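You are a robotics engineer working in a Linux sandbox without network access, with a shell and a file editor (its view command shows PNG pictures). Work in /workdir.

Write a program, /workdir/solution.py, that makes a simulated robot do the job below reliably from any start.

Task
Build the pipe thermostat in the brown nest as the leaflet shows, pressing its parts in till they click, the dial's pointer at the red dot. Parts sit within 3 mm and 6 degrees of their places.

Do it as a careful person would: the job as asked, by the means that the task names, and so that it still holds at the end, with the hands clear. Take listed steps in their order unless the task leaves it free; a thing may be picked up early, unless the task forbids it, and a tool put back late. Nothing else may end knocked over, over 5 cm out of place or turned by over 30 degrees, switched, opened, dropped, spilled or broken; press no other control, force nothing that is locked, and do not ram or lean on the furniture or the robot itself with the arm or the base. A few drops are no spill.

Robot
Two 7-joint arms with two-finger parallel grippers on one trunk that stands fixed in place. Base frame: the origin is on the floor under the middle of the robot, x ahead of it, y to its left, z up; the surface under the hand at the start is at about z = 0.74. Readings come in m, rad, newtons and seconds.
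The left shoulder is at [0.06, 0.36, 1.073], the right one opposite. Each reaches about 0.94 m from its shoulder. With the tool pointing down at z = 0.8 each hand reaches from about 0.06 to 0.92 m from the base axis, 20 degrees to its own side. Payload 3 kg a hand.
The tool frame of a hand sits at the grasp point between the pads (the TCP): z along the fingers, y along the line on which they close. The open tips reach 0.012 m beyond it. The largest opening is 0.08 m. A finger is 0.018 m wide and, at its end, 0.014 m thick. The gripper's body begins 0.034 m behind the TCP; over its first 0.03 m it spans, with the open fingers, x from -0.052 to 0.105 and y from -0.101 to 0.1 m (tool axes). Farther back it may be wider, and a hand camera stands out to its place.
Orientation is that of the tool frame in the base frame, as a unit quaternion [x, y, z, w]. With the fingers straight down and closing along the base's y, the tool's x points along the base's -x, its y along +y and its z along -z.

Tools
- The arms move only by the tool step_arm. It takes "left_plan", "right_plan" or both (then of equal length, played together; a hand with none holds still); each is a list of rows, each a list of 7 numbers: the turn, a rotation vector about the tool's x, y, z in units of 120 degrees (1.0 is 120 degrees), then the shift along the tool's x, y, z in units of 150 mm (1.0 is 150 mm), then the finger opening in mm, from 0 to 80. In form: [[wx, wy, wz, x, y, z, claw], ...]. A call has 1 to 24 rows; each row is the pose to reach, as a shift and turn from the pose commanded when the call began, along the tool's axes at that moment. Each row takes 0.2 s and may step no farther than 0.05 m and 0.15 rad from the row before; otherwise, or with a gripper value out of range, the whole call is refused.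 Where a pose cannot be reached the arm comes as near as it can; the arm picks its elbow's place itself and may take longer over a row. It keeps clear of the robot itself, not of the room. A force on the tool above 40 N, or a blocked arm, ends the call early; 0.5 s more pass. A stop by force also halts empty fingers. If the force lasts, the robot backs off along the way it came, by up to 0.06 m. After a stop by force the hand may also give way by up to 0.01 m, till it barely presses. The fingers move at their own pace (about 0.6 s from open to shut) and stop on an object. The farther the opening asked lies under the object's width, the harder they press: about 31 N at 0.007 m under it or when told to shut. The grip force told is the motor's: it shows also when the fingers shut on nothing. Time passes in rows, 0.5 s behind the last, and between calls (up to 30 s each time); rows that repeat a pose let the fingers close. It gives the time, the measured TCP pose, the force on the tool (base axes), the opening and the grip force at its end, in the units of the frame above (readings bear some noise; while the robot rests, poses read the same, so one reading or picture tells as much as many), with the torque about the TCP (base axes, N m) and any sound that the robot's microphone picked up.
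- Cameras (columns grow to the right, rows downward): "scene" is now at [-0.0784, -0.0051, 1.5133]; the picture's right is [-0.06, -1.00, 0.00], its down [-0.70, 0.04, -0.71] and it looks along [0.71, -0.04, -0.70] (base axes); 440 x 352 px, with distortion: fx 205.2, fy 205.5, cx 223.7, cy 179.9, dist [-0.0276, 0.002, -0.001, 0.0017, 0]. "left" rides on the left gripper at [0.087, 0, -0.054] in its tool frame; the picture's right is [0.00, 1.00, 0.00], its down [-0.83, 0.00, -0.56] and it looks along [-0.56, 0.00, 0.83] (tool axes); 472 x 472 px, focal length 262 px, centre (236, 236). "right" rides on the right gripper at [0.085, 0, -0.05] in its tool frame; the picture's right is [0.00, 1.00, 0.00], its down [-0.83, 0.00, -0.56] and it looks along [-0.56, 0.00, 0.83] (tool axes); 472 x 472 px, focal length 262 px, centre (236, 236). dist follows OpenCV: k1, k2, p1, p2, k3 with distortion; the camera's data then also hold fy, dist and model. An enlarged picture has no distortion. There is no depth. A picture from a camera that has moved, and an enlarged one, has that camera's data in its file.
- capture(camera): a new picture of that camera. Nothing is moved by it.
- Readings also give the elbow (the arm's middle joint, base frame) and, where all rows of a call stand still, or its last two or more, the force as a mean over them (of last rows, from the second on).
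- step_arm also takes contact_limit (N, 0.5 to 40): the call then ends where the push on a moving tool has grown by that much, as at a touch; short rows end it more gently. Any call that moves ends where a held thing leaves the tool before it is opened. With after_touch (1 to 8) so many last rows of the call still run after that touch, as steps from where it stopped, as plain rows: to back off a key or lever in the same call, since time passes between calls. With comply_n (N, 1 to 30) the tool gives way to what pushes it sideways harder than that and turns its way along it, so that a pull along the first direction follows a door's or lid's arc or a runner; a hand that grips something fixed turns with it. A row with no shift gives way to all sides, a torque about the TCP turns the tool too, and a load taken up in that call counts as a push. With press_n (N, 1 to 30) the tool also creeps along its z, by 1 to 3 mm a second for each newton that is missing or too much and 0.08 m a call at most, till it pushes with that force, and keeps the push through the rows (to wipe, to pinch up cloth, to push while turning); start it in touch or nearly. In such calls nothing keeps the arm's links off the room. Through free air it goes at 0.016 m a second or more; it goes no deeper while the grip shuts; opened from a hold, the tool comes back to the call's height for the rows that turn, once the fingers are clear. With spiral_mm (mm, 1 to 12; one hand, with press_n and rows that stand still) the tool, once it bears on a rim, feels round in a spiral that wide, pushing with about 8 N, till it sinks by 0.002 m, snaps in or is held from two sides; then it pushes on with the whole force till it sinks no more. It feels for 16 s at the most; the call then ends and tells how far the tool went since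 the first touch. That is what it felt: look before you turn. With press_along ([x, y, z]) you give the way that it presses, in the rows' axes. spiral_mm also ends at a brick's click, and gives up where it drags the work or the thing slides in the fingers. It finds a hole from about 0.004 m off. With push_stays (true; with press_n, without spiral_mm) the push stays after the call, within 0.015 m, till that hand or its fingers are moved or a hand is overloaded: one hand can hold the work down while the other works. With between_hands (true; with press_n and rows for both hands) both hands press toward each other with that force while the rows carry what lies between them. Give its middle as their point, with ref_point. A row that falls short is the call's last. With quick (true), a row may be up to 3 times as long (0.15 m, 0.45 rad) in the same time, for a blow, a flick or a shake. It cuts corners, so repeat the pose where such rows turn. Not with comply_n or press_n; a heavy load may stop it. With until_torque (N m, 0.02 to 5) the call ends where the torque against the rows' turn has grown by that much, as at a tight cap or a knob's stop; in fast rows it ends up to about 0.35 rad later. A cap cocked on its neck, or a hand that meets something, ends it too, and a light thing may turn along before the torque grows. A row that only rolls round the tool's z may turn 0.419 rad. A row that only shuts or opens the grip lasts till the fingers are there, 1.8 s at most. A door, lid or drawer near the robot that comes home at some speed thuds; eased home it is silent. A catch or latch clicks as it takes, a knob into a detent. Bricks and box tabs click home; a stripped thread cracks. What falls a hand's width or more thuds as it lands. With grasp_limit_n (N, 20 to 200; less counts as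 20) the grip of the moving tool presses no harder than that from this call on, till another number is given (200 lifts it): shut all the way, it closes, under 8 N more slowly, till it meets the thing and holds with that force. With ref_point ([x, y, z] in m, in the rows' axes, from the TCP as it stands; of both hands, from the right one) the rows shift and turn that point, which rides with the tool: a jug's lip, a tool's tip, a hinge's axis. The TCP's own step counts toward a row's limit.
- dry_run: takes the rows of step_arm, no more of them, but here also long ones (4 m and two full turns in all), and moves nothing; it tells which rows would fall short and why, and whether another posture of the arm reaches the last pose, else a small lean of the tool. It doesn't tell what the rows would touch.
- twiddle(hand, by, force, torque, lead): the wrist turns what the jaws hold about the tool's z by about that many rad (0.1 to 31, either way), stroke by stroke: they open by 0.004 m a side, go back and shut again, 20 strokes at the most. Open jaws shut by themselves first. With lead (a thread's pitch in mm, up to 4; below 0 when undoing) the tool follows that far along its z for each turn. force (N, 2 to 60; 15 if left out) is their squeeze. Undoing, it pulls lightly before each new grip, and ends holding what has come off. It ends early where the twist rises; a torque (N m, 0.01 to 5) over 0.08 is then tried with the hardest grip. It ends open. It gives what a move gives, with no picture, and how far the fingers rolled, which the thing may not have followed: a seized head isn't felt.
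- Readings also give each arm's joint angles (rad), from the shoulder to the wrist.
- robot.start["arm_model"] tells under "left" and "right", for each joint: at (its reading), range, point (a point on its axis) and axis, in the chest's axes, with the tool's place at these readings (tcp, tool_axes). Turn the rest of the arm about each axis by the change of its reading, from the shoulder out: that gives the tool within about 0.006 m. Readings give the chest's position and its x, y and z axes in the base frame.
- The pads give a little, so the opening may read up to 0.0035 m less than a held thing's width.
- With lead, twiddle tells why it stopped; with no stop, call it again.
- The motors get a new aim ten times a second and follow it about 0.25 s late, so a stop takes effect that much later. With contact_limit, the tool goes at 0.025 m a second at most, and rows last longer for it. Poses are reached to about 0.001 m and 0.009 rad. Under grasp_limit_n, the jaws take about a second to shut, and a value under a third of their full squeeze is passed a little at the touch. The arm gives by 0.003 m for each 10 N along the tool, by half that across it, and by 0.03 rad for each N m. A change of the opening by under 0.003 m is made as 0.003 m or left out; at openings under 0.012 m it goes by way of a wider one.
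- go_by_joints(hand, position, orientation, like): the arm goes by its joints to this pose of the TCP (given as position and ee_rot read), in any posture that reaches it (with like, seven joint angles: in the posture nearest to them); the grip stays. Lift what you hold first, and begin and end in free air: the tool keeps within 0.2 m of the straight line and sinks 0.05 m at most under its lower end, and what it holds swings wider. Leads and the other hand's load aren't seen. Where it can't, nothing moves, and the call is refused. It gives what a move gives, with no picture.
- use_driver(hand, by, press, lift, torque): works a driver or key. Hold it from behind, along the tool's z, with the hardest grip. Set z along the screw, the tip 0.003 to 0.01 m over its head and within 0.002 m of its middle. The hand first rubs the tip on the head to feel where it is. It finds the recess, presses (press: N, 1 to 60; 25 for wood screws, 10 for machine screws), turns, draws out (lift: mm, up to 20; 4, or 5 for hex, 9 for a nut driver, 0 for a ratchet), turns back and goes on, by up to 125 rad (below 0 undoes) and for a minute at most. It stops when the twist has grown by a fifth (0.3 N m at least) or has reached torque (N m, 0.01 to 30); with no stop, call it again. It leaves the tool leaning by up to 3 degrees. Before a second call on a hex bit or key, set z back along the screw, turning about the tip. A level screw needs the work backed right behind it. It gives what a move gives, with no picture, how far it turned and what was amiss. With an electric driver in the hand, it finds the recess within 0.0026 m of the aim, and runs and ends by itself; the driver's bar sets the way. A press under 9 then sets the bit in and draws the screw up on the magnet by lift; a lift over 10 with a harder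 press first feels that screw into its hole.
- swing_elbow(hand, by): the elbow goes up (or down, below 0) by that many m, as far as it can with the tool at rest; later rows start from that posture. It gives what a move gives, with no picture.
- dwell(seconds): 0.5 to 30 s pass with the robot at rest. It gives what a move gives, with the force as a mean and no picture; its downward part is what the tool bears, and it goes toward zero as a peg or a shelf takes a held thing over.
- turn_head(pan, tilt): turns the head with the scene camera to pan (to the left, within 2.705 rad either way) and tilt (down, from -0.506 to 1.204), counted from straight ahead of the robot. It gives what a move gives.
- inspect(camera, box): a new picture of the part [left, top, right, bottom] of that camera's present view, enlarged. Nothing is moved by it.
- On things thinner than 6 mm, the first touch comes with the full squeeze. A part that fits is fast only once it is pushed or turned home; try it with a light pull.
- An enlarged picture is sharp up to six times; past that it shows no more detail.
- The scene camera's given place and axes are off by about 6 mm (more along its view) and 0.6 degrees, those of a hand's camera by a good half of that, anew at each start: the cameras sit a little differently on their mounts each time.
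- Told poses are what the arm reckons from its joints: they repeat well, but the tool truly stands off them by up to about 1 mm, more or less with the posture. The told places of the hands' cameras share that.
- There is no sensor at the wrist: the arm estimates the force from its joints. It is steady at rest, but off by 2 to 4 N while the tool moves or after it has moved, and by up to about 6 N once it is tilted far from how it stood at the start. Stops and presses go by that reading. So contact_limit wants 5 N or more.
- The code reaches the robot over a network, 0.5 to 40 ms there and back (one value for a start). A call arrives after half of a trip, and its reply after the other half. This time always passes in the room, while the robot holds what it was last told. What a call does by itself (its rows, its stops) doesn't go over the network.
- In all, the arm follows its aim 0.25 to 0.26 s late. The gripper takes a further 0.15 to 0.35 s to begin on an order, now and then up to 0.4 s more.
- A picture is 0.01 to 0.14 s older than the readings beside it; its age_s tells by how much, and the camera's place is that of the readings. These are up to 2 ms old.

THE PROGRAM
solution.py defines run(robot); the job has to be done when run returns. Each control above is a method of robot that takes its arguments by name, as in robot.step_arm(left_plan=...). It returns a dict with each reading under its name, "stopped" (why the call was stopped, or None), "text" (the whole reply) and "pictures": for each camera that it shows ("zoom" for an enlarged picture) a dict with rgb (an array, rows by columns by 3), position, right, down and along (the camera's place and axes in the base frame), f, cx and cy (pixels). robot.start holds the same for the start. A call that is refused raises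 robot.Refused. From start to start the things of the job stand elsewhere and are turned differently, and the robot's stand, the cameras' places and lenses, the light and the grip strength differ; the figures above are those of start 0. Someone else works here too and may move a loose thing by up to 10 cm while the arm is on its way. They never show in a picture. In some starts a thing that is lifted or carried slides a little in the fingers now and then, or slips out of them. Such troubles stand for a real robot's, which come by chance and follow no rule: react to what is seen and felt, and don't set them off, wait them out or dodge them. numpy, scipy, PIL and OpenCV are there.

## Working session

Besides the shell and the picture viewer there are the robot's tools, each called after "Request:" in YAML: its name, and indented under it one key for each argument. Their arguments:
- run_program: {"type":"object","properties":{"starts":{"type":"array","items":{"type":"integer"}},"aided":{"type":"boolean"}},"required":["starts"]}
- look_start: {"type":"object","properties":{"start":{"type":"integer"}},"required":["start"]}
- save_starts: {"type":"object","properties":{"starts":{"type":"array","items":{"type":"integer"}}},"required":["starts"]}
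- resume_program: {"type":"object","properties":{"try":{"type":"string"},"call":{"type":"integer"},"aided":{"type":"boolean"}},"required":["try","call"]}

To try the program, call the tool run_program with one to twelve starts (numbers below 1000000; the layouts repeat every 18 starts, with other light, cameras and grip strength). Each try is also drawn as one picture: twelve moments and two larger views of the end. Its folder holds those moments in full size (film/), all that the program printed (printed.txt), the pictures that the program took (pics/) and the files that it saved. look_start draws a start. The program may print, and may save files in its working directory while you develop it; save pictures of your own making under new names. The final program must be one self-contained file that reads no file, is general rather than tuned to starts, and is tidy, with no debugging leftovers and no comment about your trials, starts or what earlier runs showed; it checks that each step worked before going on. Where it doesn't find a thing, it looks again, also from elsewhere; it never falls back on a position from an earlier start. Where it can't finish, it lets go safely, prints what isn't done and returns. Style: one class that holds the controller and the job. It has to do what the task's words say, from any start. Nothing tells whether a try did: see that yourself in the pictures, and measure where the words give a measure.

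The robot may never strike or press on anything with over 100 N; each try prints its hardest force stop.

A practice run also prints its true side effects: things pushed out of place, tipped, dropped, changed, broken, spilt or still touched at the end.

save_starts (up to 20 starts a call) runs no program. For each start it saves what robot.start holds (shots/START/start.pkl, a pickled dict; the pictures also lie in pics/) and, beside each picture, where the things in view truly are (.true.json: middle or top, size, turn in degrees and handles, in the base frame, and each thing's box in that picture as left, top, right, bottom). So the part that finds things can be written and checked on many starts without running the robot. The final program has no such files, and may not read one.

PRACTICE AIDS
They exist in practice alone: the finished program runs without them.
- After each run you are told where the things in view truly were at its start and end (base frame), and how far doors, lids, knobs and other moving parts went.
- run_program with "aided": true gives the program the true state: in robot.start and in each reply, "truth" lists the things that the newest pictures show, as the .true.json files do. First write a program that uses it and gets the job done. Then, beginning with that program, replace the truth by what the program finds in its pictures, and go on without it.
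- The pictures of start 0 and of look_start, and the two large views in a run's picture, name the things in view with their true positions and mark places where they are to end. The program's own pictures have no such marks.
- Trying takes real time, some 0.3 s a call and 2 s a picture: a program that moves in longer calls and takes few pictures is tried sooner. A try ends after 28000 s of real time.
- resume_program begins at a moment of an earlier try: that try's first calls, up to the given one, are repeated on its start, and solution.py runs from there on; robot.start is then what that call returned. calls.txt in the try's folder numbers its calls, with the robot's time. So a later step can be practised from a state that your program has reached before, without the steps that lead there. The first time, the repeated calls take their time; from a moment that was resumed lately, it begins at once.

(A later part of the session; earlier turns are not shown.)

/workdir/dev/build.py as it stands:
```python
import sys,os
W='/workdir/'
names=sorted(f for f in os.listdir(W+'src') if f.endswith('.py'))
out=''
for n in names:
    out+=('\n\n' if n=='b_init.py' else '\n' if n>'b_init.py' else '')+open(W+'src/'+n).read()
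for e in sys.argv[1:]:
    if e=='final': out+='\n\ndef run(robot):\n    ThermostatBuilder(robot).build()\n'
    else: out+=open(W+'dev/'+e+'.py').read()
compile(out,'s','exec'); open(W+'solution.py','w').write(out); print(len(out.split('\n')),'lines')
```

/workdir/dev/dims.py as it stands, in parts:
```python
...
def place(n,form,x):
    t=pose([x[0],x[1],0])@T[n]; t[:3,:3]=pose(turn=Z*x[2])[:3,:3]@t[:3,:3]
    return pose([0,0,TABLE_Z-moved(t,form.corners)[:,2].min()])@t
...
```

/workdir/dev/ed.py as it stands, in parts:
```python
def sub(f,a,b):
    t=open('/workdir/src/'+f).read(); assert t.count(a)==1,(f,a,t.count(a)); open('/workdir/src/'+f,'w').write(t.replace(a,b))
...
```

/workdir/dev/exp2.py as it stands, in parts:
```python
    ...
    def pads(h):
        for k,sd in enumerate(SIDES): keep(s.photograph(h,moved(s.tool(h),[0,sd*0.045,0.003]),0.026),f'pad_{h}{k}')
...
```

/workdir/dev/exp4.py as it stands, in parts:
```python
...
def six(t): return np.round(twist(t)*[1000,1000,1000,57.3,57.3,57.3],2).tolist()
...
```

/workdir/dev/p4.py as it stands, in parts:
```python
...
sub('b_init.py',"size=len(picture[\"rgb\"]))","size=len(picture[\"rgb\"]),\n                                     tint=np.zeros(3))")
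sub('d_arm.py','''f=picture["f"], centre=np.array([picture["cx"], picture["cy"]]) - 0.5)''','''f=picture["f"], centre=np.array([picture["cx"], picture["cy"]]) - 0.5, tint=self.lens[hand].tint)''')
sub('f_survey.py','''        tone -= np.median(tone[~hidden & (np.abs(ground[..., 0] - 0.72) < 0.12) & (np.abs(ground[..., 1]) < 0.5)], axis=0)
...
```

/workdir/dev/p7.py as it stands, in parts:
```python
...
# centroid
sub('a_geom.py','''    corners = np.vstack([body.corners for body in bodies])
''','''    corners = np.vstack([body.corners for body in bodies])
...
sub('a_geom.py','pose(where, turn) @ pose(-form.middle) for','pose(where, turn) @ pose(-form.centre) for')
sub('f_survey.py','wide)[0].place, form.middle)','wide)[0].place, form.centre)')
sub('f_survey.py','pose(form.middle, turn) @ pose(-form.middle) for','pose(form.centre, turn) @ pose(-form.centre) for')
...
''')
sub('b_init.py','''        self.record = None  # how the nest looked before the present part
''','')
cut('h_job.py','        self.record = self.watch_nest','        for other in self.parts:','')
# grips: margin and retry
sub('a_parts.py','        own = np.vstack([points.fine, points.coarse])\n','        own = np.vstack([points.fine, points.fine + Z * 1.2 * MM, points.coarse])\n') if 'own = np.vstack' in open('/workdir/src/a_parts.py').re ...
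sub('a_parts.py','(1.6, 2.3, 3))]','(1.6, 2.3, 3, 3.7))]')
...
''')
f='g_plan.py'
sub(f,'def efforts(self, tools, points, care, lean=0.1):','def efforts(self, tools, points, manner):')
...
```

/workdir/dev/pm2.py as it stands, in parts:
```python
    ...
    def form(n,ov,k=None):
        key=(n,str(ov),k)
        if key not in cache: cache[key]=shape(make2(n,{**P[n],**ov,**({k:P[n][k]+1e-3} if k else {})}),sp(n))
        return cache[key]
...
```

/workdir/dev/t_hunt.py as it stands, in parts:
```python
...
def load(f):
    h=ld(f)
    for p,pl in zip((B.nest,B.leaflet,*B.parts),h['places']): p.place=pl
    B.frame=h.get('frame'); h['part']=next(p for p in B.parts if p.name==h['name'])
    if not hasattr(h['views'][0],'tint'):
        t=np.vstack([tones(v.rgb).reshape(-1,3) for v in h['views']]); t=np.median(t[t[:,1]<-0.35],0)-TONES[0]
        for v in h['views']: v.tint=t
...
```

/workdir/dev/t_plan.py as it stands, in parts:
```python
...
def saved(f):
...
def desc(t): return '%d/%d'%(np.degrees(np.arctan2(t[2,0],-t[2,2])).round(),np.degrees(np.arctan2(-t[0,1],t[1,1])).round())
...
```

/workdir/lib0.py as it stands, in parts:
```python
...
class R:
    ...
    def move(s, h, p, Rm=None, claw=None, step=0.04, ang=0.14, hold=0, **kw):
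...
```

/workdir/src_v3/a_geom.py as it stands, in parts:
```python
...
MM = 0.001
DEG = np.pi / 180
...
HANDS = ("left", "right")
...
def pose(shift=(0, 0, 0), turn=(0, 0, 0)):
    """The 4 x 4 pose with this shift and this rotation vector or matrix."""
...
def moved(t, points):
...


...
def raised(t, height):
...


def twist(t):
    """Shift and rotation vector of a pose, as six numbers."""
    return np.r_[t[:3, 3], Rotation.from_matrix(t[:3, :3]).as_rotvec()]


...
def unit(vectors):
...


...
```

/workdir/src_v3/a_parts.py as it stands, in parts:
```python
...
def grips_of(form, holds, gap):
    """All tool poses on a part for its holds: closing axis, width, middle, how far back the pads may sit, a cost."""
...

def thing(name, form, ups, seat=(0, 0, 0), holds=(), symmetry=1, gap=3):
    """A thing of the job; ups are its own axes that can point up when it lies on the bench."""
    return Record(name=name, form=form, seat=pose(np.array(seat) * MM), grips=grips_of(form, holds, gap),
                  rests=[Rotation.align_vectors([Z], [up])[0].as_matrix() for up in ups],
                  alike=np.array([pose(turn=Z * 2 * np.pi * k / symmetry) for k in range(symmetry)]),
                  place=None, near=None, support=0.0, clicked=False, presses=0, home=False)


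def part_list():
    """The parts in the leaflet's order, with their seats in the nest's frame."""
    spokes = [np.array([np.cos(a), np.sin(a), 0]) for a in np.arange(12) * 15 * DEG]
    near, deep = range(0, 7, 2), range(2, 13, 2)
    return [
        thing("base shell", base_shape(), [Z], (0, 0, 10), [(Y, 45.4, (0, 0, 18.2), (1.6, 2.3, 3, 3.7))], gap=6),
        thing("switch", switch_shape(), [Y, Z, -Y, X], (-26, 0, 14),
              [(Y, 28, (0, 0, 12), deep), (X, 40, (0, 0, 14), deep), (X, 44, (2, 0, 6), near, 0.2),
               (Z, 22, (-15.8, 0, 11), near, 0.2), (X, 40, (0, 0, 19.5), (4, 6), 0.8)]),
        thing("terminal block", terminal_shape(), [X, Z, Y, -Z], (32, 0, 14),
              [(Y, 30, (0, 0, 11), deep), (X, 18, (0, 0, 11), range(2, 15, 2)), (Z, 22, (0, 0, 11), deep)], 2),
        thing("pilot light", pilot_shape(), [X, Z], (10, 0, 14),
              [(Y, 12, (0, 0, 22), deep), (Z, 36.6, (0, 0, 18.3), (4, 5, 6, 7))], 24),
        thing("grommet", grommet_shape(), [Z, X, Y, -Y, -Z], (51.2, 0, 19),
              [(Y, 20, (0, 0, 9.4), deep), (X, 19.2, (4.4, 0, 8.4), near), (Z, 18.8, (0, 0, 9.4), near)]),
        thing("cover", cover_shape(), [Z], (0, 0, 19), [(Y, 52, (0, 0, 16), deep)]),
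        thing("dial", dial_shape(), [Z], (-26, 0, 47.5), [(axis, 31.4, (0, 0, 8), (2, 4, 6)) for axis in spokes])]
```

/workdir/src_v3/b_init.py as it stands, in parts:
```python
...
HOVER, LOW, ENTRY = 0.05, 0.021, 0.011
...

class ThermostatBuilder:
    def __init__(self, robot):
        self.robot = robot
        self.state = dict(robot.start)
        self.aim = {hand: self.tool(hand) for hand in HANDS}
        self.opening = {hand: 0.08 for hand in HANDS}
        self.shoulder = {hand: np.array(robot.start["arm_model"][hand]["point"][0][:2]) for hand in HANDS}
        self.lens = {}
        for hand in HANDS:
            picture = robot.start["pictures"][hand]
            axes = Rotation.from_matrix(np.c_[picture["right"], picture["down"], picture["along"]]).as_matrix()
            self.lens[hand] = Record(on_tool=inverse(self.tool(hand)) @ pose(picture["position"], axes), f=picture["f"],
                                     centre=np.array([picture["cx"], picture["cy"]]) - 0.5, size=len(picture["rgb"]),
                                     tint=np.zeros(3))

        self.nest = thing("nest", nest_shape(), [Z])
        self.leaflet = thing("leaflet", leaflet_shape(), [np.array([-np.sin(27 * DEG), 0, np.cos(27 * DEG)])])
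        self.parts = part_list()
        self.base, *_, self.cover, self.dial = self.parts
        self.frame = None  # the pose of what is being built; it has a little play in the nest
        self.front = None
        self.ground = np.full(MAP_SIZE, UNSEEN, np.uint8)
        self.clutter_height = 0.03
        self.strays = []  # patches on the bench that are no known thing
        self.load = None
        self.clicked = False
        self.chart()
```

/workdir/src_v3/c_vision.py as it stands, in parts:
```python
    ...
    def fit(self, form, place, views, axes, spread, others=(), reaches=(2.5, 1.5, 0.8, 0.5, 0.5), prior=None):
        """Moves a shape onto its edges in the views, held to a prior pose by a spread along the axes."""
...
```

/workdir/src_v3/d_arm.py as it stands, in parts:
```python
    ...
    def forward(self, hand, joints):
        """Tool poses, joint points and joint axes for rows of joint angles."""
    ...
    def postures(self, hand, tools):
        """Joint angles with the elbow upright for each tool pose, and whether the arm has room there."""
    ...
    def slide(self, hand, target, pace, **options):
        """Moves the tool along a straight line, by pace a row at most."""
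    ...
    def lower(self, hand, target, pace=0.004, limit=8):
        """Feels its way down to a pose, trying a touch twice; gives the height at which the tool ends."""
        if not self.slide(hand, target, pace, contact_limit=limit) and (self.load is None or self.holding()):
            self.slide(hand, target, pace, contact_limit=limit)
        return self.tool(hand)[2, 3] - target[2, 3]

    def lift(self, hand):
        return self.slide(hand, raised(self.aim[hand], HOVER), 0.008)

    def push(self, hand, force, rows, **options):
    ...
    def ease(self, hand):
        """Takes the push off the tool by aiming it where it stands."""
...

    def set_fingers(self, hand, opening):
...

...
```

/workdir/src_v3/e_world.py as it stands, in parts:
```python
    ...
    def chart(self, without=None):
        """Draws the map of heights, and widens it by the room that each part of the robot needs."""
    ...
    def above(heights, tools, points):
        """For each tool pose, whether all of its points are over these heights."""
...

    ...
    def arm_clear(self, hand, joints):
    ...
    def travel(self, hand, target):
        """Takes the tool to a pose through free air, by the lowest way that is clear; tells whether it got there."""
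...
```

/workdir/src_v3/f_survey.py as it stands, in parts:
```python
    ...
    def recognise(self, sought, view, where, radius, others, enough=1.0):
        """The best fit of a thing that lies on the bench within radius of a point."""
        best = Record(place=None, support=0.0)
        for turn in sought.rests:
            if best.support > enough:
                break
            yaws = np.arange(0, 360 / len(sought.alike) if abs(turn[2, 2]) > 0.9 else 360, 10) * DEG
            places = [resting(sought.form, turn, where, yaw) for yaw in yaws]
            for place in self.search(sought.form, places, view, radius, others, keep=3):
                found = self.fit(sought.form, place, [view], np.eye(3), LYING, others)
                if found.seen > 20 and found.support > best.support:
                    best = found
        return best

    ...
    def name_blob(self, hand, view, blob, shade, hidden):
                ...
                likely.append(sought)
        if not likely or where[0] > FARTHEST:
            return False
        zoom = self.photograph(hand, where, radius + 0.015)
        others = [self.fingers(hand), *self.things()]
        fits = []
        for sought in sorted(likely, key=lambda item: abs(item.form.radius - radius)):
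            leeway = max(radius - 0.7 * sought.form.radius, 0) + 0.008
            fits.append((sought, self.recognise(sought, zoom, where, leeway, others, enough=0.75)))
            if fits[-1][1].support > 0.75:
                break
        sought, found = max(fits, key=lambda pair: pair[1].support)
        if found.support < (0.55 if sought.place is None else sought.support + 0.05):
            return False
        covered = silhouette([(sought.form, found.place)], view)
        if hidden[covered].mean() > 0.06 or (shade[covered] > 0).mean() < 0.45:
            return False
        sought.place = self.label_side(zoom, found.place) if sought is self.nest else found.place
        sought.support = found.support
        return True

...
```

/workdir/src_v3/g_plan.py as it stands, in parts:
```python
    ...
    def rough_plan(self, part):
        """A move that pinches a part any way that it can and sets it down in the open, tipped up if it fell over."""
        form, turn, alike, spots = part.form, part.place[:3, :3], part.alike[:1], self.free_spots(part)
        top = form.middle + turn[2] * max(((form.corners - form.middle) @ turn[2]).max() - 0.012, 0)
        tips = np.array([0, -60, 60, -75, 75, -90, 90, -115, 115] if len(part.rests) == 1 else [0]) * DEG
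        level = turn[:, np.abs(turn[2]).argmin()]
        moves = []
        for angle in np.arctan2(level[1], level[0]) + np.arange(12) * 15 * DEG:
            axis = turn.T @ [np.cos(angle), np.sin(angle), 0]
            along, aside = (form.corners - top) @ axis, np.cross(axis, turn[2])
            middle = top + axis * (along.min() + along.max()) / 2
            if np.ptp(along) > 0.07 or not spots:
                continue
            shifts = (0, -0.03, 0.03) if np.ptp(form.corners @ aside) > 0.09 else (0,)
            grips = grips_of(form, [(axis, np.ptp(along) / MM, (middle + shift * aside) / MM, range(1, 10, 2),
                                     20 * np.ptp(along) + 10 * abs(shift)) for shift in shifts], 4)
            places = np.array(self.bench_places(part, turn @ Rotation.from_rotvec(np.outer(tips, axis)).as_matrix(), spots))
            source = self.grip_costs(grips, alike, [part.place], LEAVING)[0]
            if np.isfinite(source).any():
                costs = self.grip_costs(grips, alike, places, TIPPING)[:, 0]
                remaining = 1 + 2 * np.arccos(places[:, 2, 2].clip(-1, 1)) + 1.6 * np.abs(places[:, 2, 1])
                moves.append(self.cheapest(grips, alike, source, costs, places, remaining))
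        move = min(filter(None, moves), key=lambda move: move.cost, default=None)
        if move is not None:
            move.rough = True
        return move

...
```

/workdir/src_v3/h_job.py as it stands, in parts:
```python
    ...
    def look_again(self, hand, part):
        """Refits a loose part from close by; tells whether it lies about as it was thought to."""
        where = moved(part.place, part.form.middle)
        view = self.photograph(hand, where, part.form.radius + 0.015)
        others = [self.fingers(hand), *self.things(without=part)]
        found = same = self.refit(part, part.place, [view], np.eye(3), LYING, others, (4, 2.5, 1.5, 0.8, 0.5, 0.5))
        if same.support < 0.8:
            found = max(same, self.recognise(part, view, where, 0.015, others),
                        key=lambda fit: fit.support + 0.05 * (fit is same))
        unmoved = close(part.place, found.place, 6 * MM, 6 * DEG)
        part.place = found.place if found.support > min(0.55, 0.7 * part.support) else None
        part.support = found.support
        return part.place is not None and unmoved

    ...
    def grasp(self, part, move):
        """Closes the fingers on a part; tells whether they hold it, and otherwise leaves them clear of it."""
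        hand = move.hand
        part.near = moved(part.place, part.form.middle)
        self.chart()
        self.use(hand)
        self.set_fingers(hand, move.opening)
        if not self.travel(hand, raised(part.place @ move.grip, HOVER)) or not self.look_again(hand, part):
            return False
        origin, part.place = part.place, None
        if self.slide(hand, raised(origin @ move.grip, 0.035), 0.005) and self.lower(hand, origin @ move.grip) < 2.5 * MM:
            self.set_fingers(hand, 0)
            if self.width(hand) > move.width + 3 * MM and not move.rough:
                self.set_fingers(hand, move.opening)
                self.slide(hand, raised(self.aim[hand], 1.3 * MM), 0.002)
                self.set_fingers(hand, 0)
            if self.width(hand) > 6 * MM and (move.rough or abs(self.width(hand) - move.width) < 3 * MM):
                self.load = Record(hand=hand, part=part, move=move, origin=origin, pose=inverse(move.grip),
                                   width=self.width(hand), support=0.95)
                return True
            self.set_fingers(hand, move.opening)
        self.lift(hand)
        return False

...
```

```bash
cd /workdir/dev; cat > p8.py <<'EOF'
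from ed import *
# 1 tilted rests, stricter recognition of handled parts
sub('a_parts.py','''def thing(name, form, ups, seat=(0, 0, 0), holds=(), symmetry=1, gap=3):
    """A thing of the job; ups are its own axes that can point up when it lies on the bench."""
    return Record(name=name, form=form, seat=pose(np.array(seat) * MM), grips=grips_of(form, holds, gap),
                  rests=[Rotation.align_vectors([Z], [up])[0].as_matrix() for up in ups],
''','''def thing(name, form, ups, seat=(0, 0, 0), holds=(), symmetry=1, gap=3, leanings=()):
    """A thing of the job; ups are its own axes that point up when it lies flat, leanings when it lies aslant."""
    turns = [Rotation.align_vectors([Z], [unit(np.array(up))])[0].as_matrix() for up in (*ups, *leanings)]
    return Record(name=name, form=form, seat=pose(np.array(seat) * MM), grips=grips_of(form, holds, gap),
                  rests=turns[:len(ups)], falls=turns,
''')
sub('a_parts.py','''(Z, 18.8, (0, 0, 9.4), near)]),''','''(Z, 18.8, (0, 0, 9.4), near)],
              leanings=[(-0.52, 0, -0.86), (-0.48, 0.88, 0), (-0.48, -0.88, 0), (-0.34, 0, 0.94), -X]),''')
sub('f_survey.py','''        for turn in sought.rests:
            if best.support''','''        for turn in sought.rests if sought.near is None else sought.falls:
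            if best.support''')
sub('f_survey.py','''            fits.append((sought, self.recognise(sought, zoom, where, leeway, others, enough=0.75)))
''','''            fits.append((sought, self.recognise(sought, zoom, where, leeway, others, 0.75 if sought.near is None else 0.9)))
''')
sub('f_survey.py','''        if found.support < (0.55 if sought.place is None else sought.support + 0.05):
''','''        if found.support < max(0.55 if sought.near is None else 0.72, 0 if sought.place is None else sought.support + 0.05):
''')
sub('h_job.py','''            found = max(same, self.recognise(part, view, where, 0.015, others),
                        key=lambda fit: fit.support + 0.05 * (fit is same))
''','''            other = self.recognise(part, view, where, 0.015, others)
            found = other if other.support > max(same.support + 0.05, min(part.support, 0.78)) else same
''')
# 2-4 clearance and retreat
sub('a_geom.py','''def twist(t):''','''def backed(tool, distance):
    """The tool's pose drawn back upward, along the faces of its pads."""
    return pose(unit(Z - tool[:3, 1] * tool[2, 1]) * distance) @ tool


def twist(t):''')
sub('d_arm.py','''    def lift(self, hand):
        return self.slide(hand, raised(self.aim[hand], HOVER), 0.008)
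''','''    def lift(self, hand, height=HOVER):
        return self.slide(hand, backed(self.aim[hand], height), 0.008)
''')
sub('d_arm.py','''            self.slide(hand, target, pace, contact_limit=limit)
        return self.tool''','''            self.slide(hand, target, pace, contact_limit=limit)
        return self.tool''')
sub('h_job.py','''        if not self.travel(hand, raised(part.place @ move.grip, HOVER)) or not self.look_again(hand, part):
            return False
        origin, part.place = part.place, None
        if self.slide(hand, raised(origin @ move.grip, 0.035), 0.005) and self.lower(hand, origin @ move.grip) < 2.5 * MM:
''','''        height = headroom(part.form, part.place, part.place @ move.grip)
        if not self.travel(hand, backed(part.place @ move.grip, height)) or not self.look_again(hand, part):
            return False
        origin, part.place = part.place, None
        target = origin @ move.grip
        if self.slide(hand, backed(target, height - 0.015), 0.005) and self.lower(hand, target) < 2.5 * MM:
''')
sub('h_job.py','''            self.set_fingers(hand, move.opening)
        self.lift(hand)
        return False

    def let_go(self):
        load, self.load = self.load, None
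        self.ease(load.hand)
        self.set_fingers(load.hand, load.move.opening)
        self.lift(load.hand)
''','''            self.set_fingers(hand, move.opening)
        self.lift(hand, height)
        return False

    def let_go(self):
        """Opens the fingers and draws the hand away; first backward, where a tipped part may topple toward it."""
        load, hand, self.load = self.load, self.load.hand, None
        self.ease(hand)
        self.set_fingers(hand, max(load.move.opening, min(load.width + 0.008, 0.08)))
        tool = self.aim[hand]
        height = headroom(load.part.form, tool @ load.pose, tool)
        if load.move.rough and tool[2, 2] > -0.6:
            self.slide(hand, raised(tool @ pose(-Z * 1.5 * load.part.form.radius), 0.03), 0.005, contact_limit=8)
        self.lift(hand, height)
''')
sub('b_init.py','''class ThermostatBuilder:''','''def headroom(form, place, tool):
    """How far a tool has to rise for its fingers to be well clear of a part."""
    return max(HOVER, moved(place, form.corners)[:, 2].max() - tool[2, 3] + 0.03)


class ThermostatBuilder:''')
sub('g_plan.py','''        tips = np.array([0, -60, 60, -75, 75, -90, 90, -115, 115] if len(part.rests) == 1 else [0]) * DEG
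''','''        tips = np.array([0, -60, 60, -75, 75, -90, 90, -115, 115]) * DEG
''')
EOF
python p8.py; grep -n "rough\|remaining" ../src/g_plan.py | head -40; python t_none.py 028_start58:-1 028_start70:-1 027_start51:-1
```

```text
52:    def cheapest(grips, alike, source, costs, places, remaining):
54:        total = source + (costs + remaining[:, None, None]).min(0)
61:                      grip=alike[turn] @ group.poses[number], cost=total.min(), rough=False,
62:                      ends=[Record(place=place, remaining=remaining[k]) for k, place in enumerate(places)
63:                            if np.isfinite(costs[k, hand, index] + remaining[k])])
73:            return self.rough_plan(part)
78:        remaining = np.r_[0, np.full(len(spare), np.inf)]
80:            onward = (costs + remaining[:, None, None]).min(0)
81:            remaining[1:] = 1 + (costs[1:] + onward).min((1, 2))
82:        remaining[0] = 0 if direct else np.inf
83:        return self.cheapest(part.grips, part.alike, source, costs, places + spare, remaining) or self.rough_plan(part)
85:    def rough_plan(self, part):
105:                remaining = 1 + 2 * np.arccos(places[:, 2, 2].clip(-1, 1)) + 1.6 * np.abs(places[:, 2, 1])
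106:                moves.append(self.cheapest(grips, alike, source, costs, places, remaining))
109:            move.rough = True
126:        return self.efforts(np.array(tools), load.move.points, TIPPING if load.move.rough else CARRYING)[HANDS.index(load.hand)]
132:        rests = [self.load.origin[:3, :3]] if move.rough else part.rests
133:        spare = [Record(place=place, remaining=2 - place[2, 2])
136:            ends = [Record(place=end.place @ turn, remaining=end.remaining)
137:                    for end in ends for turn in part.alike[:1 if move.rough else None]]
138:            remaining = np.array([end.remaining for end in ends])
139:            costs = self.load_efforts([end.place for end in ends], remaining > 0) + remaining if ends else []
028_start58:-1 pilot light [ 0.847 -0.027  0.746] leaflet [ 0.922 -0.038  0.74 ]
   0.012 1680 232 234 92 left 0 0 right 2 0
   0.0366 2624 0 0 0
028_start70:-1 pilot light [0.919 0.069 0.747] leaflet [ 1.007 -0.028  0.744]
   0.012 1680 144 280 62 left 0 0 right 0 0
   0.0366 2624 0 1488 0
027_start51:-1 cover [0.883 0.128 0.756] leaflet [0.913 0.081 0.743]
   0.052000000000000005 136 0 0 0
```

```bash
cd /workdir/dev; cat > t_far.py <<'EOF'
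from t_plan import *
for f in sys.argv[1:]:
    run,i=f.split(':'); fs=sorted(glob.glob(W+'runs/'+run+'/world*.pkl')); b,p=saved(fs[int(i)]); b.chart(without=p)
    print(f,p.name,np.round(moved(p.place,p.form.middle),3),'axis',np.round(p.place[:3,2],2),'nest',np.round(b.nest.place[:3,3],3),'leaf',six(b.leaflet.place) if 0 else np.round(b.leaflet.place[:3,:].T,2).tolist())
    print(np.round(b.robot.start['arm_model']['left']['range'],2).tolist())
    g=p.grips[0]
    T=(p.place@p.alike[:,None]@g.poses).reshape(-1,4,4); T=T[np.abs(T[:,2,1])<0.6]
    fi=b.above(b.heights.fine,T,g.points.fine); T=T[fi]; c=b.above(b.heights.coarse,T,g.points.coarse)
    seen=set()
    for h in HANDS:
        j,r=b.postures(h,T); ac=b.arm_clear(h,j); now=b.forward(h,j)[0]
        for t,jj,rr,a,cc,n in zip(T,j,r,ac,c,now):
            k=(h,desc(t))
            if k in seen or abs(t[2,1])>0.14: continue
            seen.add(k); print(h,desc(t),'hand',cc,'reach',rr,'arm',a,np.round(jj,2),'miss %.0f'%(1000*np.linalg.norm(n[:3,3]-t[:3,3])))
EOF
python t_far.py 028_start58:-1 028_start70:-1
```

```text
028_start58:-1 pilot light [ 0.847 -0.027  0.746] axis [ 1.    0.03 -0.  ] nest [ 0.769 -0.015  0.74 ] leaf [[0.88, 0.03, -0.48], [-0.03, 1.0, -0.0], [0.48, 0.02, 0.88], [0.92, -0.04, 0.74]]
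[[-2.86, 2.86], [-1.73, 1.73], [-2.86, 2.86], [0.1, 3.04], [-2.86, 2.86], [-0.58, 3.12], [-3.65, 2.08]]
left 60/2 hand False reach False arm False [ 2.06  3.2   0.    0.55  4.52  2.6  -3.49] miss 769
left -60/-178 hand False reach False arm False [ 2.06  3.2   0.    0.55  4.52  2.6  -0.35] miss 769
left 55/2 hand False reach False arm False [ 2.12  3.26  0.    0.55  4.54  2.6  -3.52] miss 757
left -55/-178 hand False reach False arm False [ 2.12  3.26  0.    0.55  4.54  2.6  -0.38] miss 757
left 45/2 hand False reach False arm False [ 0.85  2.57  0.    1.35  3.86  2.87 -2.76] miss 820
left -45/-178 hand False reach False arm False [0.86 2.58 0.   1.35 3.86 2.87 0.38] miss 820
left 35/2 hand False reach False arm False [ 0.55  2.76  0.    0.95  3.14  2.96 -3.15] miss 826
left -35/-178 hand False reach False arm False [ 0.55  2.76  0.    0.95  3.14  2.96 -0.01] miss 826
left 30/2 hand True reach False arm False [ 0.59  2.96  0.    0.55  3.21  2.86 -3.1 ] miss 823
left -30/-178 hand False reach False arm False [0.59 2.96 0.   0.55 3.21 2.86 0.04] miss 823
left 25/2 hand True reach False arm False [ 0.5   2.67  0.    0.55  2.92  3.12 -3.24] miss 688
left -25/-178 hand False reach False arm False [ 0.5   2.67  0.    0.55  2.92  3.12 -0.1 ] miss 688
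left 20/2 hand True reach False arm False [0.27 2.55 0.   0.55 1.9  3.17 2.32] miss 668
left -20/-178 hand False reach False arm False [ 0.27  2.55  0.    0.55  1.9   3.17 -0.82] miss 668
left 10/2 hand True reach False arm False [0.43 1.92 0.   0.55 0.11 2.4  0.53] miss 553
left -10/-178 hand False reach False arm False [ 0.43  1.92  0.    0.55  0.11  2.4  -2.61] miss 553
left 0/2 hand True reach False arm False [0.45 1.77 0.   0.55 0.   1.66 0.48] miss 414
left 0/-178 hand False reach False arm False [ 0.45  1.61  0.    0.55  0.    1.55 -2.66] miss 278
left -10/2 hand True reach False arm False [ 0.47  1.74  0.    0.55 -0.08  1.31  0.51] miss 344
left 10/-178 hand True reach False arm False [ 0.47  1.74  0.    0.55 -0.08  1.31 -2.63] miss 344
left -20/2 hand False reach False arm False [ 0.49  1.73  0.    0.55 -0.19  1.04  0.58] miss 279
left 20/-178 hand False reach False arm False [ 0.49  1.73  0.    0.55 -0.19  1.04 -2.56] miss 279
left -25/2 hand False reach False arm False [ 0.49  1.71  0.    0.55 -0.25  0.91  0.63] miss 243
left 25/-178 hand False reach False arm False [ 0.49  1.71  0.    0.55 -0.25  0.91 -2.51] miss 244
left -30/2 hand False reach False arm False [ 0.49  1.66  0.    0.55 -0.35  0.77  0.71] miss 165
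left 30/-178 hand False reach False arm False [ 0.49  1.65  0.    0.55 -0.35  0.77 -2.42] miss 156
left -35/2 hand False reach False arm False [ 0.48  1.56  0.    0.55 -0.51  0.61  0.86] miss 36
left 35/-178 hand False reach False arm False [ 0.48  1.56  0.    0.55 -0.51  0.61 -2.28] miss 37
left -45/2 hand False reach True arm False [ 0.46  1.46  0.    0.7  -0.94  0.42  1.26] miss 0
left 45/-178 hand False reach True arm False [ 0.46  1.46  0.    0.7  -0.94  0.43 -1.88] miss 0
left -55/2 hand False reach True arm False [ 0.46  1.44  0.    0.74 -1.42  0.4   1.71] miss 0
left 55/-178 hand False reach True arm False [ 0.46  1.44  0.    0.74 -1.42  0.4  -1.44] miss 0
right 60/2 hand False reach False arm False [ 0.81  3.02  0.    0.55  3.31  2.83 -3.49] miss 844
right -60/-178 hand False reach False arm False [ 0.82  3.02  0.    0.55  3.32  2.83 -0.35] miss 844
right 55/2 hand False reach False arm False [ 1.3   3.13  0.    0.55  3.91  2.72 -3.37] miss 854
right -55/-178 hand False reach False arm False [ 1.3   3.13  0.    0.55  3.91  2.72 -0.22] miss 854
right 45/2 hand False reach False arm False [ 0.62  2.85  0.    0.95  3.4   2.87 -3.12] miss 856
right -45/-178 hand False reach False arm False [0.62 2.85 0.   0.95 3.4  2.87 0.02] miss 856
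right 35/2 hand False reach False arm False [ 0.68  2.99  0.    0.55  3.45  2.82 -3.08] miss 820
right -35/-178 hand False reach False arm False [0.68 2.99 0.   0.55 3.45 2.82 0.07] miss 820
right 30/2 hand True reach False arm False [ 0.42  2.78  0.    0.55  3.01  3.01 -3.23] miss 714
right -30/-178 hand False reach False arm False [ 0.42  2.79  0.    0.55  3.01  3.01 -0.09] miss 714
right 25/2 hand True reach False arm False [ 0.34  2.59  0.    0.55  2.55  3.19 -3.55] miss 642
right -25/-178 hand False reach False arm False [ 0.34  2.59  0.    0.55  2.56  3.19 -0.41] miss 642
right 20/2 hand True reach False arm False [0.19 2.44 0.   0.55 1.24 3.18 1.63] miss 645
right -20/-178 hand False reach False arm False [ 0.19  2.44  0.    0.55  1.24  3.18 -1.51] miss 645
right 10/2 hand True reach False arm False [0.38 1.7  0.   0.55 0.07 2.01 0.38] miss 385
right -10/-178 hand False reach False arm False [ 0.38  1.7   0.    0.55  0.07  2.01 -2.76] miss 385
right 0/2 hand True reach False arm False [0.4  1.58 0.   0.55 0.   1.43 0.37] miss 217
right 0/-178 hand False reach False arm False [ 0.4   1.58  0.    0.55  0.    1.43 -2.77] miss 217
right -10/2 hand True reach False arm False [ 0.41  1.7   0.    0.55 -0.07  1.21  0.4 ] miss 278
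right 10/-178 hand True reach False arm False [ 0.41  1.7   0.    0.55 -0.07  1.21 -2.74] miss 278
right -20/2 hand False reach False arm False [ 0.42  1.56  0.    0.55 -0.17  0.86  0.48] miss 88
right 20/-178 hand False reach False arm False [ 0.42  1.56  0.    0.55 -0.17  0.86 -2.66] miss 89
right -25/2 hand False reach True arm False [ 0.42  1.4   0.    0.74 -0.28  0.62  0.58] miss 0
right 25/-178 hand False reach True arm False [ 0.42  1.4   0.    0.74 -0.28  0.62 -2.56] miss 0
right -30/2 hand False reach True arm False [ 0.41  1.33  0.    0.89 -0.42  0.47  0.72] miss 0
right 30/-178 hand False reach True arm False [ 0.41  1.33  0.    0.89 -0.42  0.47 -2.43] miss 0
right -35/2 hand False reach True arm False [ 0.4   1.31  0.    0.95 -0.62  0.36  0.89] miss 0
right 35/-178 hand False reach True arm False [ 0.4   1.31  0.    0.95 -0.62  0.36 -2.25] miss 0
right -45/2 hand False reach True arm False [ 0.37  1.31  0.    0.96 -1.14  0.26  1.37] miss 0
right 45/-178 hand False reach True arm False [ 0.37  1.31  0.    0.96 -1.14  0.26 -1.77] miss 0
right -55/2 hand False reach False arm False [ 0.37  1.31  0.    0.94 -1.71  0.28  1.92] miss 0
right 55/-178 hand False reach False arm False [ 0.37  1.31  0.    0.94 -1.71  0.28 -1.22] miss 0
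028_start70:-1 pilot light [0.919 0.069 0.747] axis [-0.94 -0.35 -0.  ] nest [0.82  0.033 0.741] leaf [[0.83, 0.31, -0.46], [-0.35, 0.94, 0.01], [0.43, 0.15, 0.89], [1.01, -0.03, 0.74]]
[[-2.86, 2.86], [-1.73, 1.73], [-2.86, 2.86], [0.1, 3.04], [-2.86, 2.86], [-0.58, 3.12], [-3.65, 2.08]]
left 60/-160 hand False reach False arm False [ 0.4   1.58  0.    0.55 -1.33  0.65 -1.42] miss 41
left -60/20 hand False reach False arm False [ 0.4   1.58  0.    0.55 -1.33  0.65  1.72] miss 42
left 55/-160 hand False reach False arm False [ 0.39  1.57  0.    0.55 -1.18  0.64 -1.55] miss 41
left -55/20 hand False reach False arm False [ 0.39  1.57  0.    0.55 -1.18  0.64  1.59] miss 42
left 45/-160 hand False reach False arm False [ 0.37  1.39  0.    0.91 -0.93  0.57 -1.73] miss 99
left -45/20 hand False reach False arm False [ 0.37  1.39  0.    0.91 -0.93  0.57  1.41] miss 98
left 35/-160 hand False reach False arm False [ 0.39  1.78  0.    0.55 -0.48  0.91 -2.18] miss 310
left -35/20 hand False reach False arm False [ 0.4   1.78  0.    0.55 -0.48  0.91  0.96] miss 310
left 30/-160 hand False reach False arm False [ 0.39  1.79  0.    0.55 -0.39  1.01 -2.25] miss 336
left -30/20 hand False reach False arm False [ 0.39  1.79  0.    0.55 -0.39  1.01  0.89] miss 335
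left 25/-160 hand True reach False arm False [ 0.38  1.77  0.    0.55 -0.31  1.09 -2.31] miss 339
left -25/20 hand False reach False arm False [ 0.38  1.77  0.    0.55 -0.31  1.09  0.83] miss 339
left 20/-160 hand True reach False arm False [ 0.38  1.77  0.    0.55 -0.23  1.19 -2.36] miss 359
left -20/20 hand False reach False arm False [ 0.38  1.77  0.    0.55 -0.23  1.2   0.79] miss 360
left 10/-160 hand False reach False arm True [ 0.35  1.38  0.    0.55 -0.12  1.19 -2.4 ] miss 103
left -10/20 hand False reach False arm True [ 0.35  1.38  0.    0.55 -0.12  1.19  0.75] miss 103
left 0/-160 hand False reach False arm False [ 0.33  1.79  0.    0.55 -0.    1.81 -2.46] miss 464
left 0/20 hand True reach False arm False [ 0.33  1.81  0.    0.55 -0.    1.83  0.69] miss 479
left -10/-160 hand False reach False arm False [ 0.28  2.07  0.    0.55  0.21  2.68 -2.31] miss 639
left 10/20 hand True reach False arm False [0.28 2.07 0.   0.55 0.21 2.68 0.83] miss 639
left -20/-160 hand False reach False arm False [ 0.19  2.62  0.    0.55  2.13  3.11 -0.49] miss 711
left 20/20 hand False reach False arm False [ 0.19  2.62  0.    0.55  2.14  3.11 -3.62] miss 711
left -25/-160 hand False reach False arm False [0.39 2.84 0.   0.55 2.91 2.96 0.01] miss 784
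left 25/20 hand False reach False arm False [ 0.39  2.84  0.    0.55  2.91  2.96 -3.13] miss 785
left -30/-160 hand False reach False arm False [ 0.4   2.72  0.    0.95  2.89  2.99 -0.08] miss 827
left 30/20 hand False reach False arm False [ 0.4   2.72  0.    0.95  2.89  2.99 -3.22] miss 828
left -35/-160 hand False reach False arm False [ 0.4   2.51  0.    1.35  2.98  2.99 -0.03] miss 809
left 35/20 hand False reach False arm False [ 0.4   2.51  0.    1.35  2.98  3.   -3.17] miss 809
left -45/-160 hand False reach False arm False [ 0.35  2.3   0.    1.75  2.95  2.87 -0.07] miss 800
left 45/20 hand False reach False arm False [ 0.35  2.3   0.    1.75  2.95  2.87 -3.21] miss 800
left -55/-160 hand False reach False arm False [ 1.94  3.01  0.    0.55  4.48  2.61 -0.3 ] miss 789
left 55/20 hand False reach False arm False [ 1.94  3.01  0.    0.55  4.48  2.61 -3.44] miss 788
left -60/-160 hand False reach False arm False [ 2.26  3.12  0.    0.55  4.74  2.52 -0.39] miss 735
left 60/20 hand False reach False arm False [ 2.26  3.12  0.    0.55  4.74  2.52 -3.54] miss 735
left -65/-160 hand False reach False arm False [ 2.28  3.09  0.    0.55  4.79  2.49 -0.38] miss 736
left 65/20 hand False reach False arm False [ 2.28  3.09  0.    0.55  4.79  2.49 -3.53] miss 736
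right 60/-160 hand False reach False arm False [ 0.43  1.82  0.    0.55 -0.43  0.07 -2.66] miss 210
right -60/20 hand False reach False arm False [ 0.43  1.82  0.    0.55 -0.43  0.07  0.47] miss 210
right 55/-160 hand False reach False arm False [ 0.43  1.67  0.    0.55 -0.47  0.1  -2.63] miss 85
right -55/20 hand False reach False arm False [ 0.44  1.67  0.    0.55 -0.39  0.1   0.45] miss 88
right 45/-160 hand False reach False arm False [ 0.46  1.48  0.    0.85 -0.2   0.21 -2.87] miss 114
right -45/20 hand False reach False arm False [ 0.46  1.47  0.    0.83 -0.21  0.21  0.27] miss 102
right 35/-160 hand False reach False arm False [ 0.47  1.85  0.    0.55 -0.08  0.78 -2.99] miss 390
right -35/20 hand False reach False arm False [ 0.47  1.85  0.    0.55 -0.08  0.78  0.15] miss 390
right 30/-160 hand False reach False arm False [ 0.47  1.83  0.    0.55 -0.06  0.91 -3.  ] miss 403
right -30/20 hand False reach False arm False [ 0.47  1.83  0.    0.55 -0.06  0.91  0.14] miss 403
right 25/-160 hand True reach False arm False [ 0.47  1.64  0.    0.55 -0.05  0.92 -3.01] miss 236
right -25/20 hand False reach False arm False [ 0.47  1.64  0.    0.55 -0.05  0.93  0.14] miss 239
right 20/-160 hand True reach False arm False [ 0.47  1.82  0.    0.55 -0.04  1.23 -3.02] miss 453
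right -20/20 hand False reach False arm False [ 0.47  1.82  0.    0.55 -0.04  1.23  0.12] miss 453
right 10/-160 hand False reach False arm False [ 0.47  1.76  0.    0.55 -0.02  1.59 -3.03] miss 462
right -10/20 hand False reach False arm False [ 0.47  1.75  0.    0.55 -0.02  1.57  0.11] miss 448
right 0/-160 hand False reach False arm False [ 0.46  2.02  0.    0.55 -0.    2.55 -3.04] miss 676
right 0/20 hand True reach False arm False [ 0.46  2.02  0.    0.55 -0.    2.55  0.11] miss 676
right -10/-160 hand False reach False arm False [ 0.49  2.33  0.    0.95  0.07  3.78 -3.03] miss 689
right 10/20 hand True reach False arm False [0.49 2.33 0.   0.95 0.07 3.77 0.12] miss 692
right -20/-160 hand False reach False arm False [ 0.37  2.36  0.    0.55  2.67  3.29 -0.36] miss 638
right 20/20 hand False reach False arm False [ 0.37  2.36  0.    0.55  2.67  3.29 -3.5 ] miss 637
right -25/-160 hand False reach False arm False [ 0.46  2.34  0.    0.55  3.13  3.28 -0.01] miss 622
right 25/20 hand False reach False arm False [ 0.46  2.34  0.    0.55  3.13  3.28 -3.15] miss 622
right -30/-160 hand False reach False arm False [ 0.38  2.51  0.    0.55  2.75  3.13 -0.31] miss 674
right 30/20 hand False reach False arm False [ 0.38  2.51  0.    0.55  2.75  3.13 -3.45] miss 674
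right -35/-160 hand False reach False arm False [0.48 2.54 0.   0.55 3.25 3.08 0.09] miss 678
right 35/20 hand False reach False arm False [ 0.47  2.54  0.    0.55  3.25  3.08 -3.05] miss 678
right -45/-160 hand False reach False arm False [ 0.44  2.71  0.    0.55  3.12  2.88 -0.02] miss 749
right 45/20 hand False reach False arm False [ 0.43  2.71  0.    0.55  3.11  2.88 -3.16] miss 748
right -55/-160 hand False reach False arm False [ 0.45  2.87  0.    0.55  3.14  2.72 -0.01] miss 845
right 55/20 hand False reach False arm False [ 0.45  2.87  0.    0.55  3.14  2.72 -3.16] miss 845
right -60/-160 hand False reach False arm False [ 0.43  2.9   0.    0.55  3.13  2.63 -0.01] miss 862
right 60/20 hand False reach False arm False [ 0.43  2.9   0.    0.55  3.13  2.63 -3.15] miss 861
right -65/-160 hand False reach False arm False [-0.95  2.03  0.    2.11 -1.48  4.77  2.14] miss 769
right 65/20 hand False reach False arm False [-0.95  2.03  0.    2.11 -1.48  4.77 -1.01] miss 769
```

```bash
cd /workdir/dev; python t_plan.py 18 25 34; cat t_rough2.py; python t_rough2.py 027_start49:204; cd ..; python dev/build.py proxy exp4
```

```text
18: [bas l w45 10/13>10/90 SEAT] [swi l w40 -35/-55>55/-120 ] [swi l w40 0/-120>0/0 SEAT] [ter r w30 -35/65>55/-90 ] [ter r w18 0/0>0/-180 SEAT] [pil l w12 -30/-158>60/30 ] [pil r w12 0/-150>0/90 SEAT] [gro r w20 0/65>0/-90 SEAT] [cov r w52 0/157>0/90 SEAT] [dia r w31 -10/147>-10/45 SEAT] True 18s
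25: [bas l w45 -10/60>-10/-90 SEAT] [swi l w40 25/-159>25/90 ] [swi l w40 55/-90>-35/-150 ] [swi l w40 0/30>0/0 SEAT] [ter l w30 -35/-124>55/30 ] [ter r w18 0/120>0/180 SEAT] [pil r w12 -30/122>60/120 ] [pil r w12 0/-60>0/90 SEAT] [gro r w20 -10/-29>-10/90 SEAT] [cov r w52 0/-25>0/90 SEAT] [dia r w31 -10/109>-10/45 SEAT] True 25s
34: [bas l w45 10/-113>10/120 ] [bas l w45 30/-60>30/90 SEAT] [swi l w44 0/142>0/-150 ] [swi l w40 -35/-150>55/90 ] [swi l w40 10/-90>10/180 SEAT] [ter l w30 -35/-99>55/-150 ] [ter l w18 20/-60>20/180 SEAT] [pil l w12 -30/58>60/45 ] [pil l w12 -20/-135>-20/-75 SEAT] [gro l w20 0/40>0/-90 ] [gro r w20 -35/90>-35/90 SEAT] [cov r w52 0/-173>0/-90 ] [cov r w52 45/90>45/-150 ] [cov l w52 -30/-150>-30/-90 SEAT] [dia r w31 -25/28>-25/45 SEAT] True 35s
from t_plan import *
for f in sys.argv[1:]:
    b,p=saved(W+'runs/'+f.replace(':','/world')+'.pkl'); t=time.time()
    own=np.linalg.norm(map_grid()-moved(p.place,p.form.middle)[:2],axis=-1)<p.form.radius+0.04; b.ground[own&(b.ground==CLUTTER)]=BEHIND
    m=b.plan(p)
    if m is None: print(f,'NONE','%.0fs'%(time.time()-t)); continue
    src=p.place@m.grip
    b.load=Record(hand=m.hand,part=p,pose=inverse(m.grip),move=m,origin=p.place); p.place=None; e=b.destination()
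    print(f,m.hand,'w%.0f'%(m.width*1e3),desc(src),'>',desc(e.place@m.grip),'up',np.round(e.place[2,:3],2),'tcp',np.round((e.place@m.grip)[:3,3],3),'in part',np.round(m.grip[:3,3],3),m.rough,'%.0fs'%(time.time()-t))
027_start49:204 right w52 -35/100 > 80/100 up [0.91 0.   0.42] tcp [ 0.634 -0.382  0.801] in part [ 0.012 -0.    -0.002] True 12s
1664 lines
```

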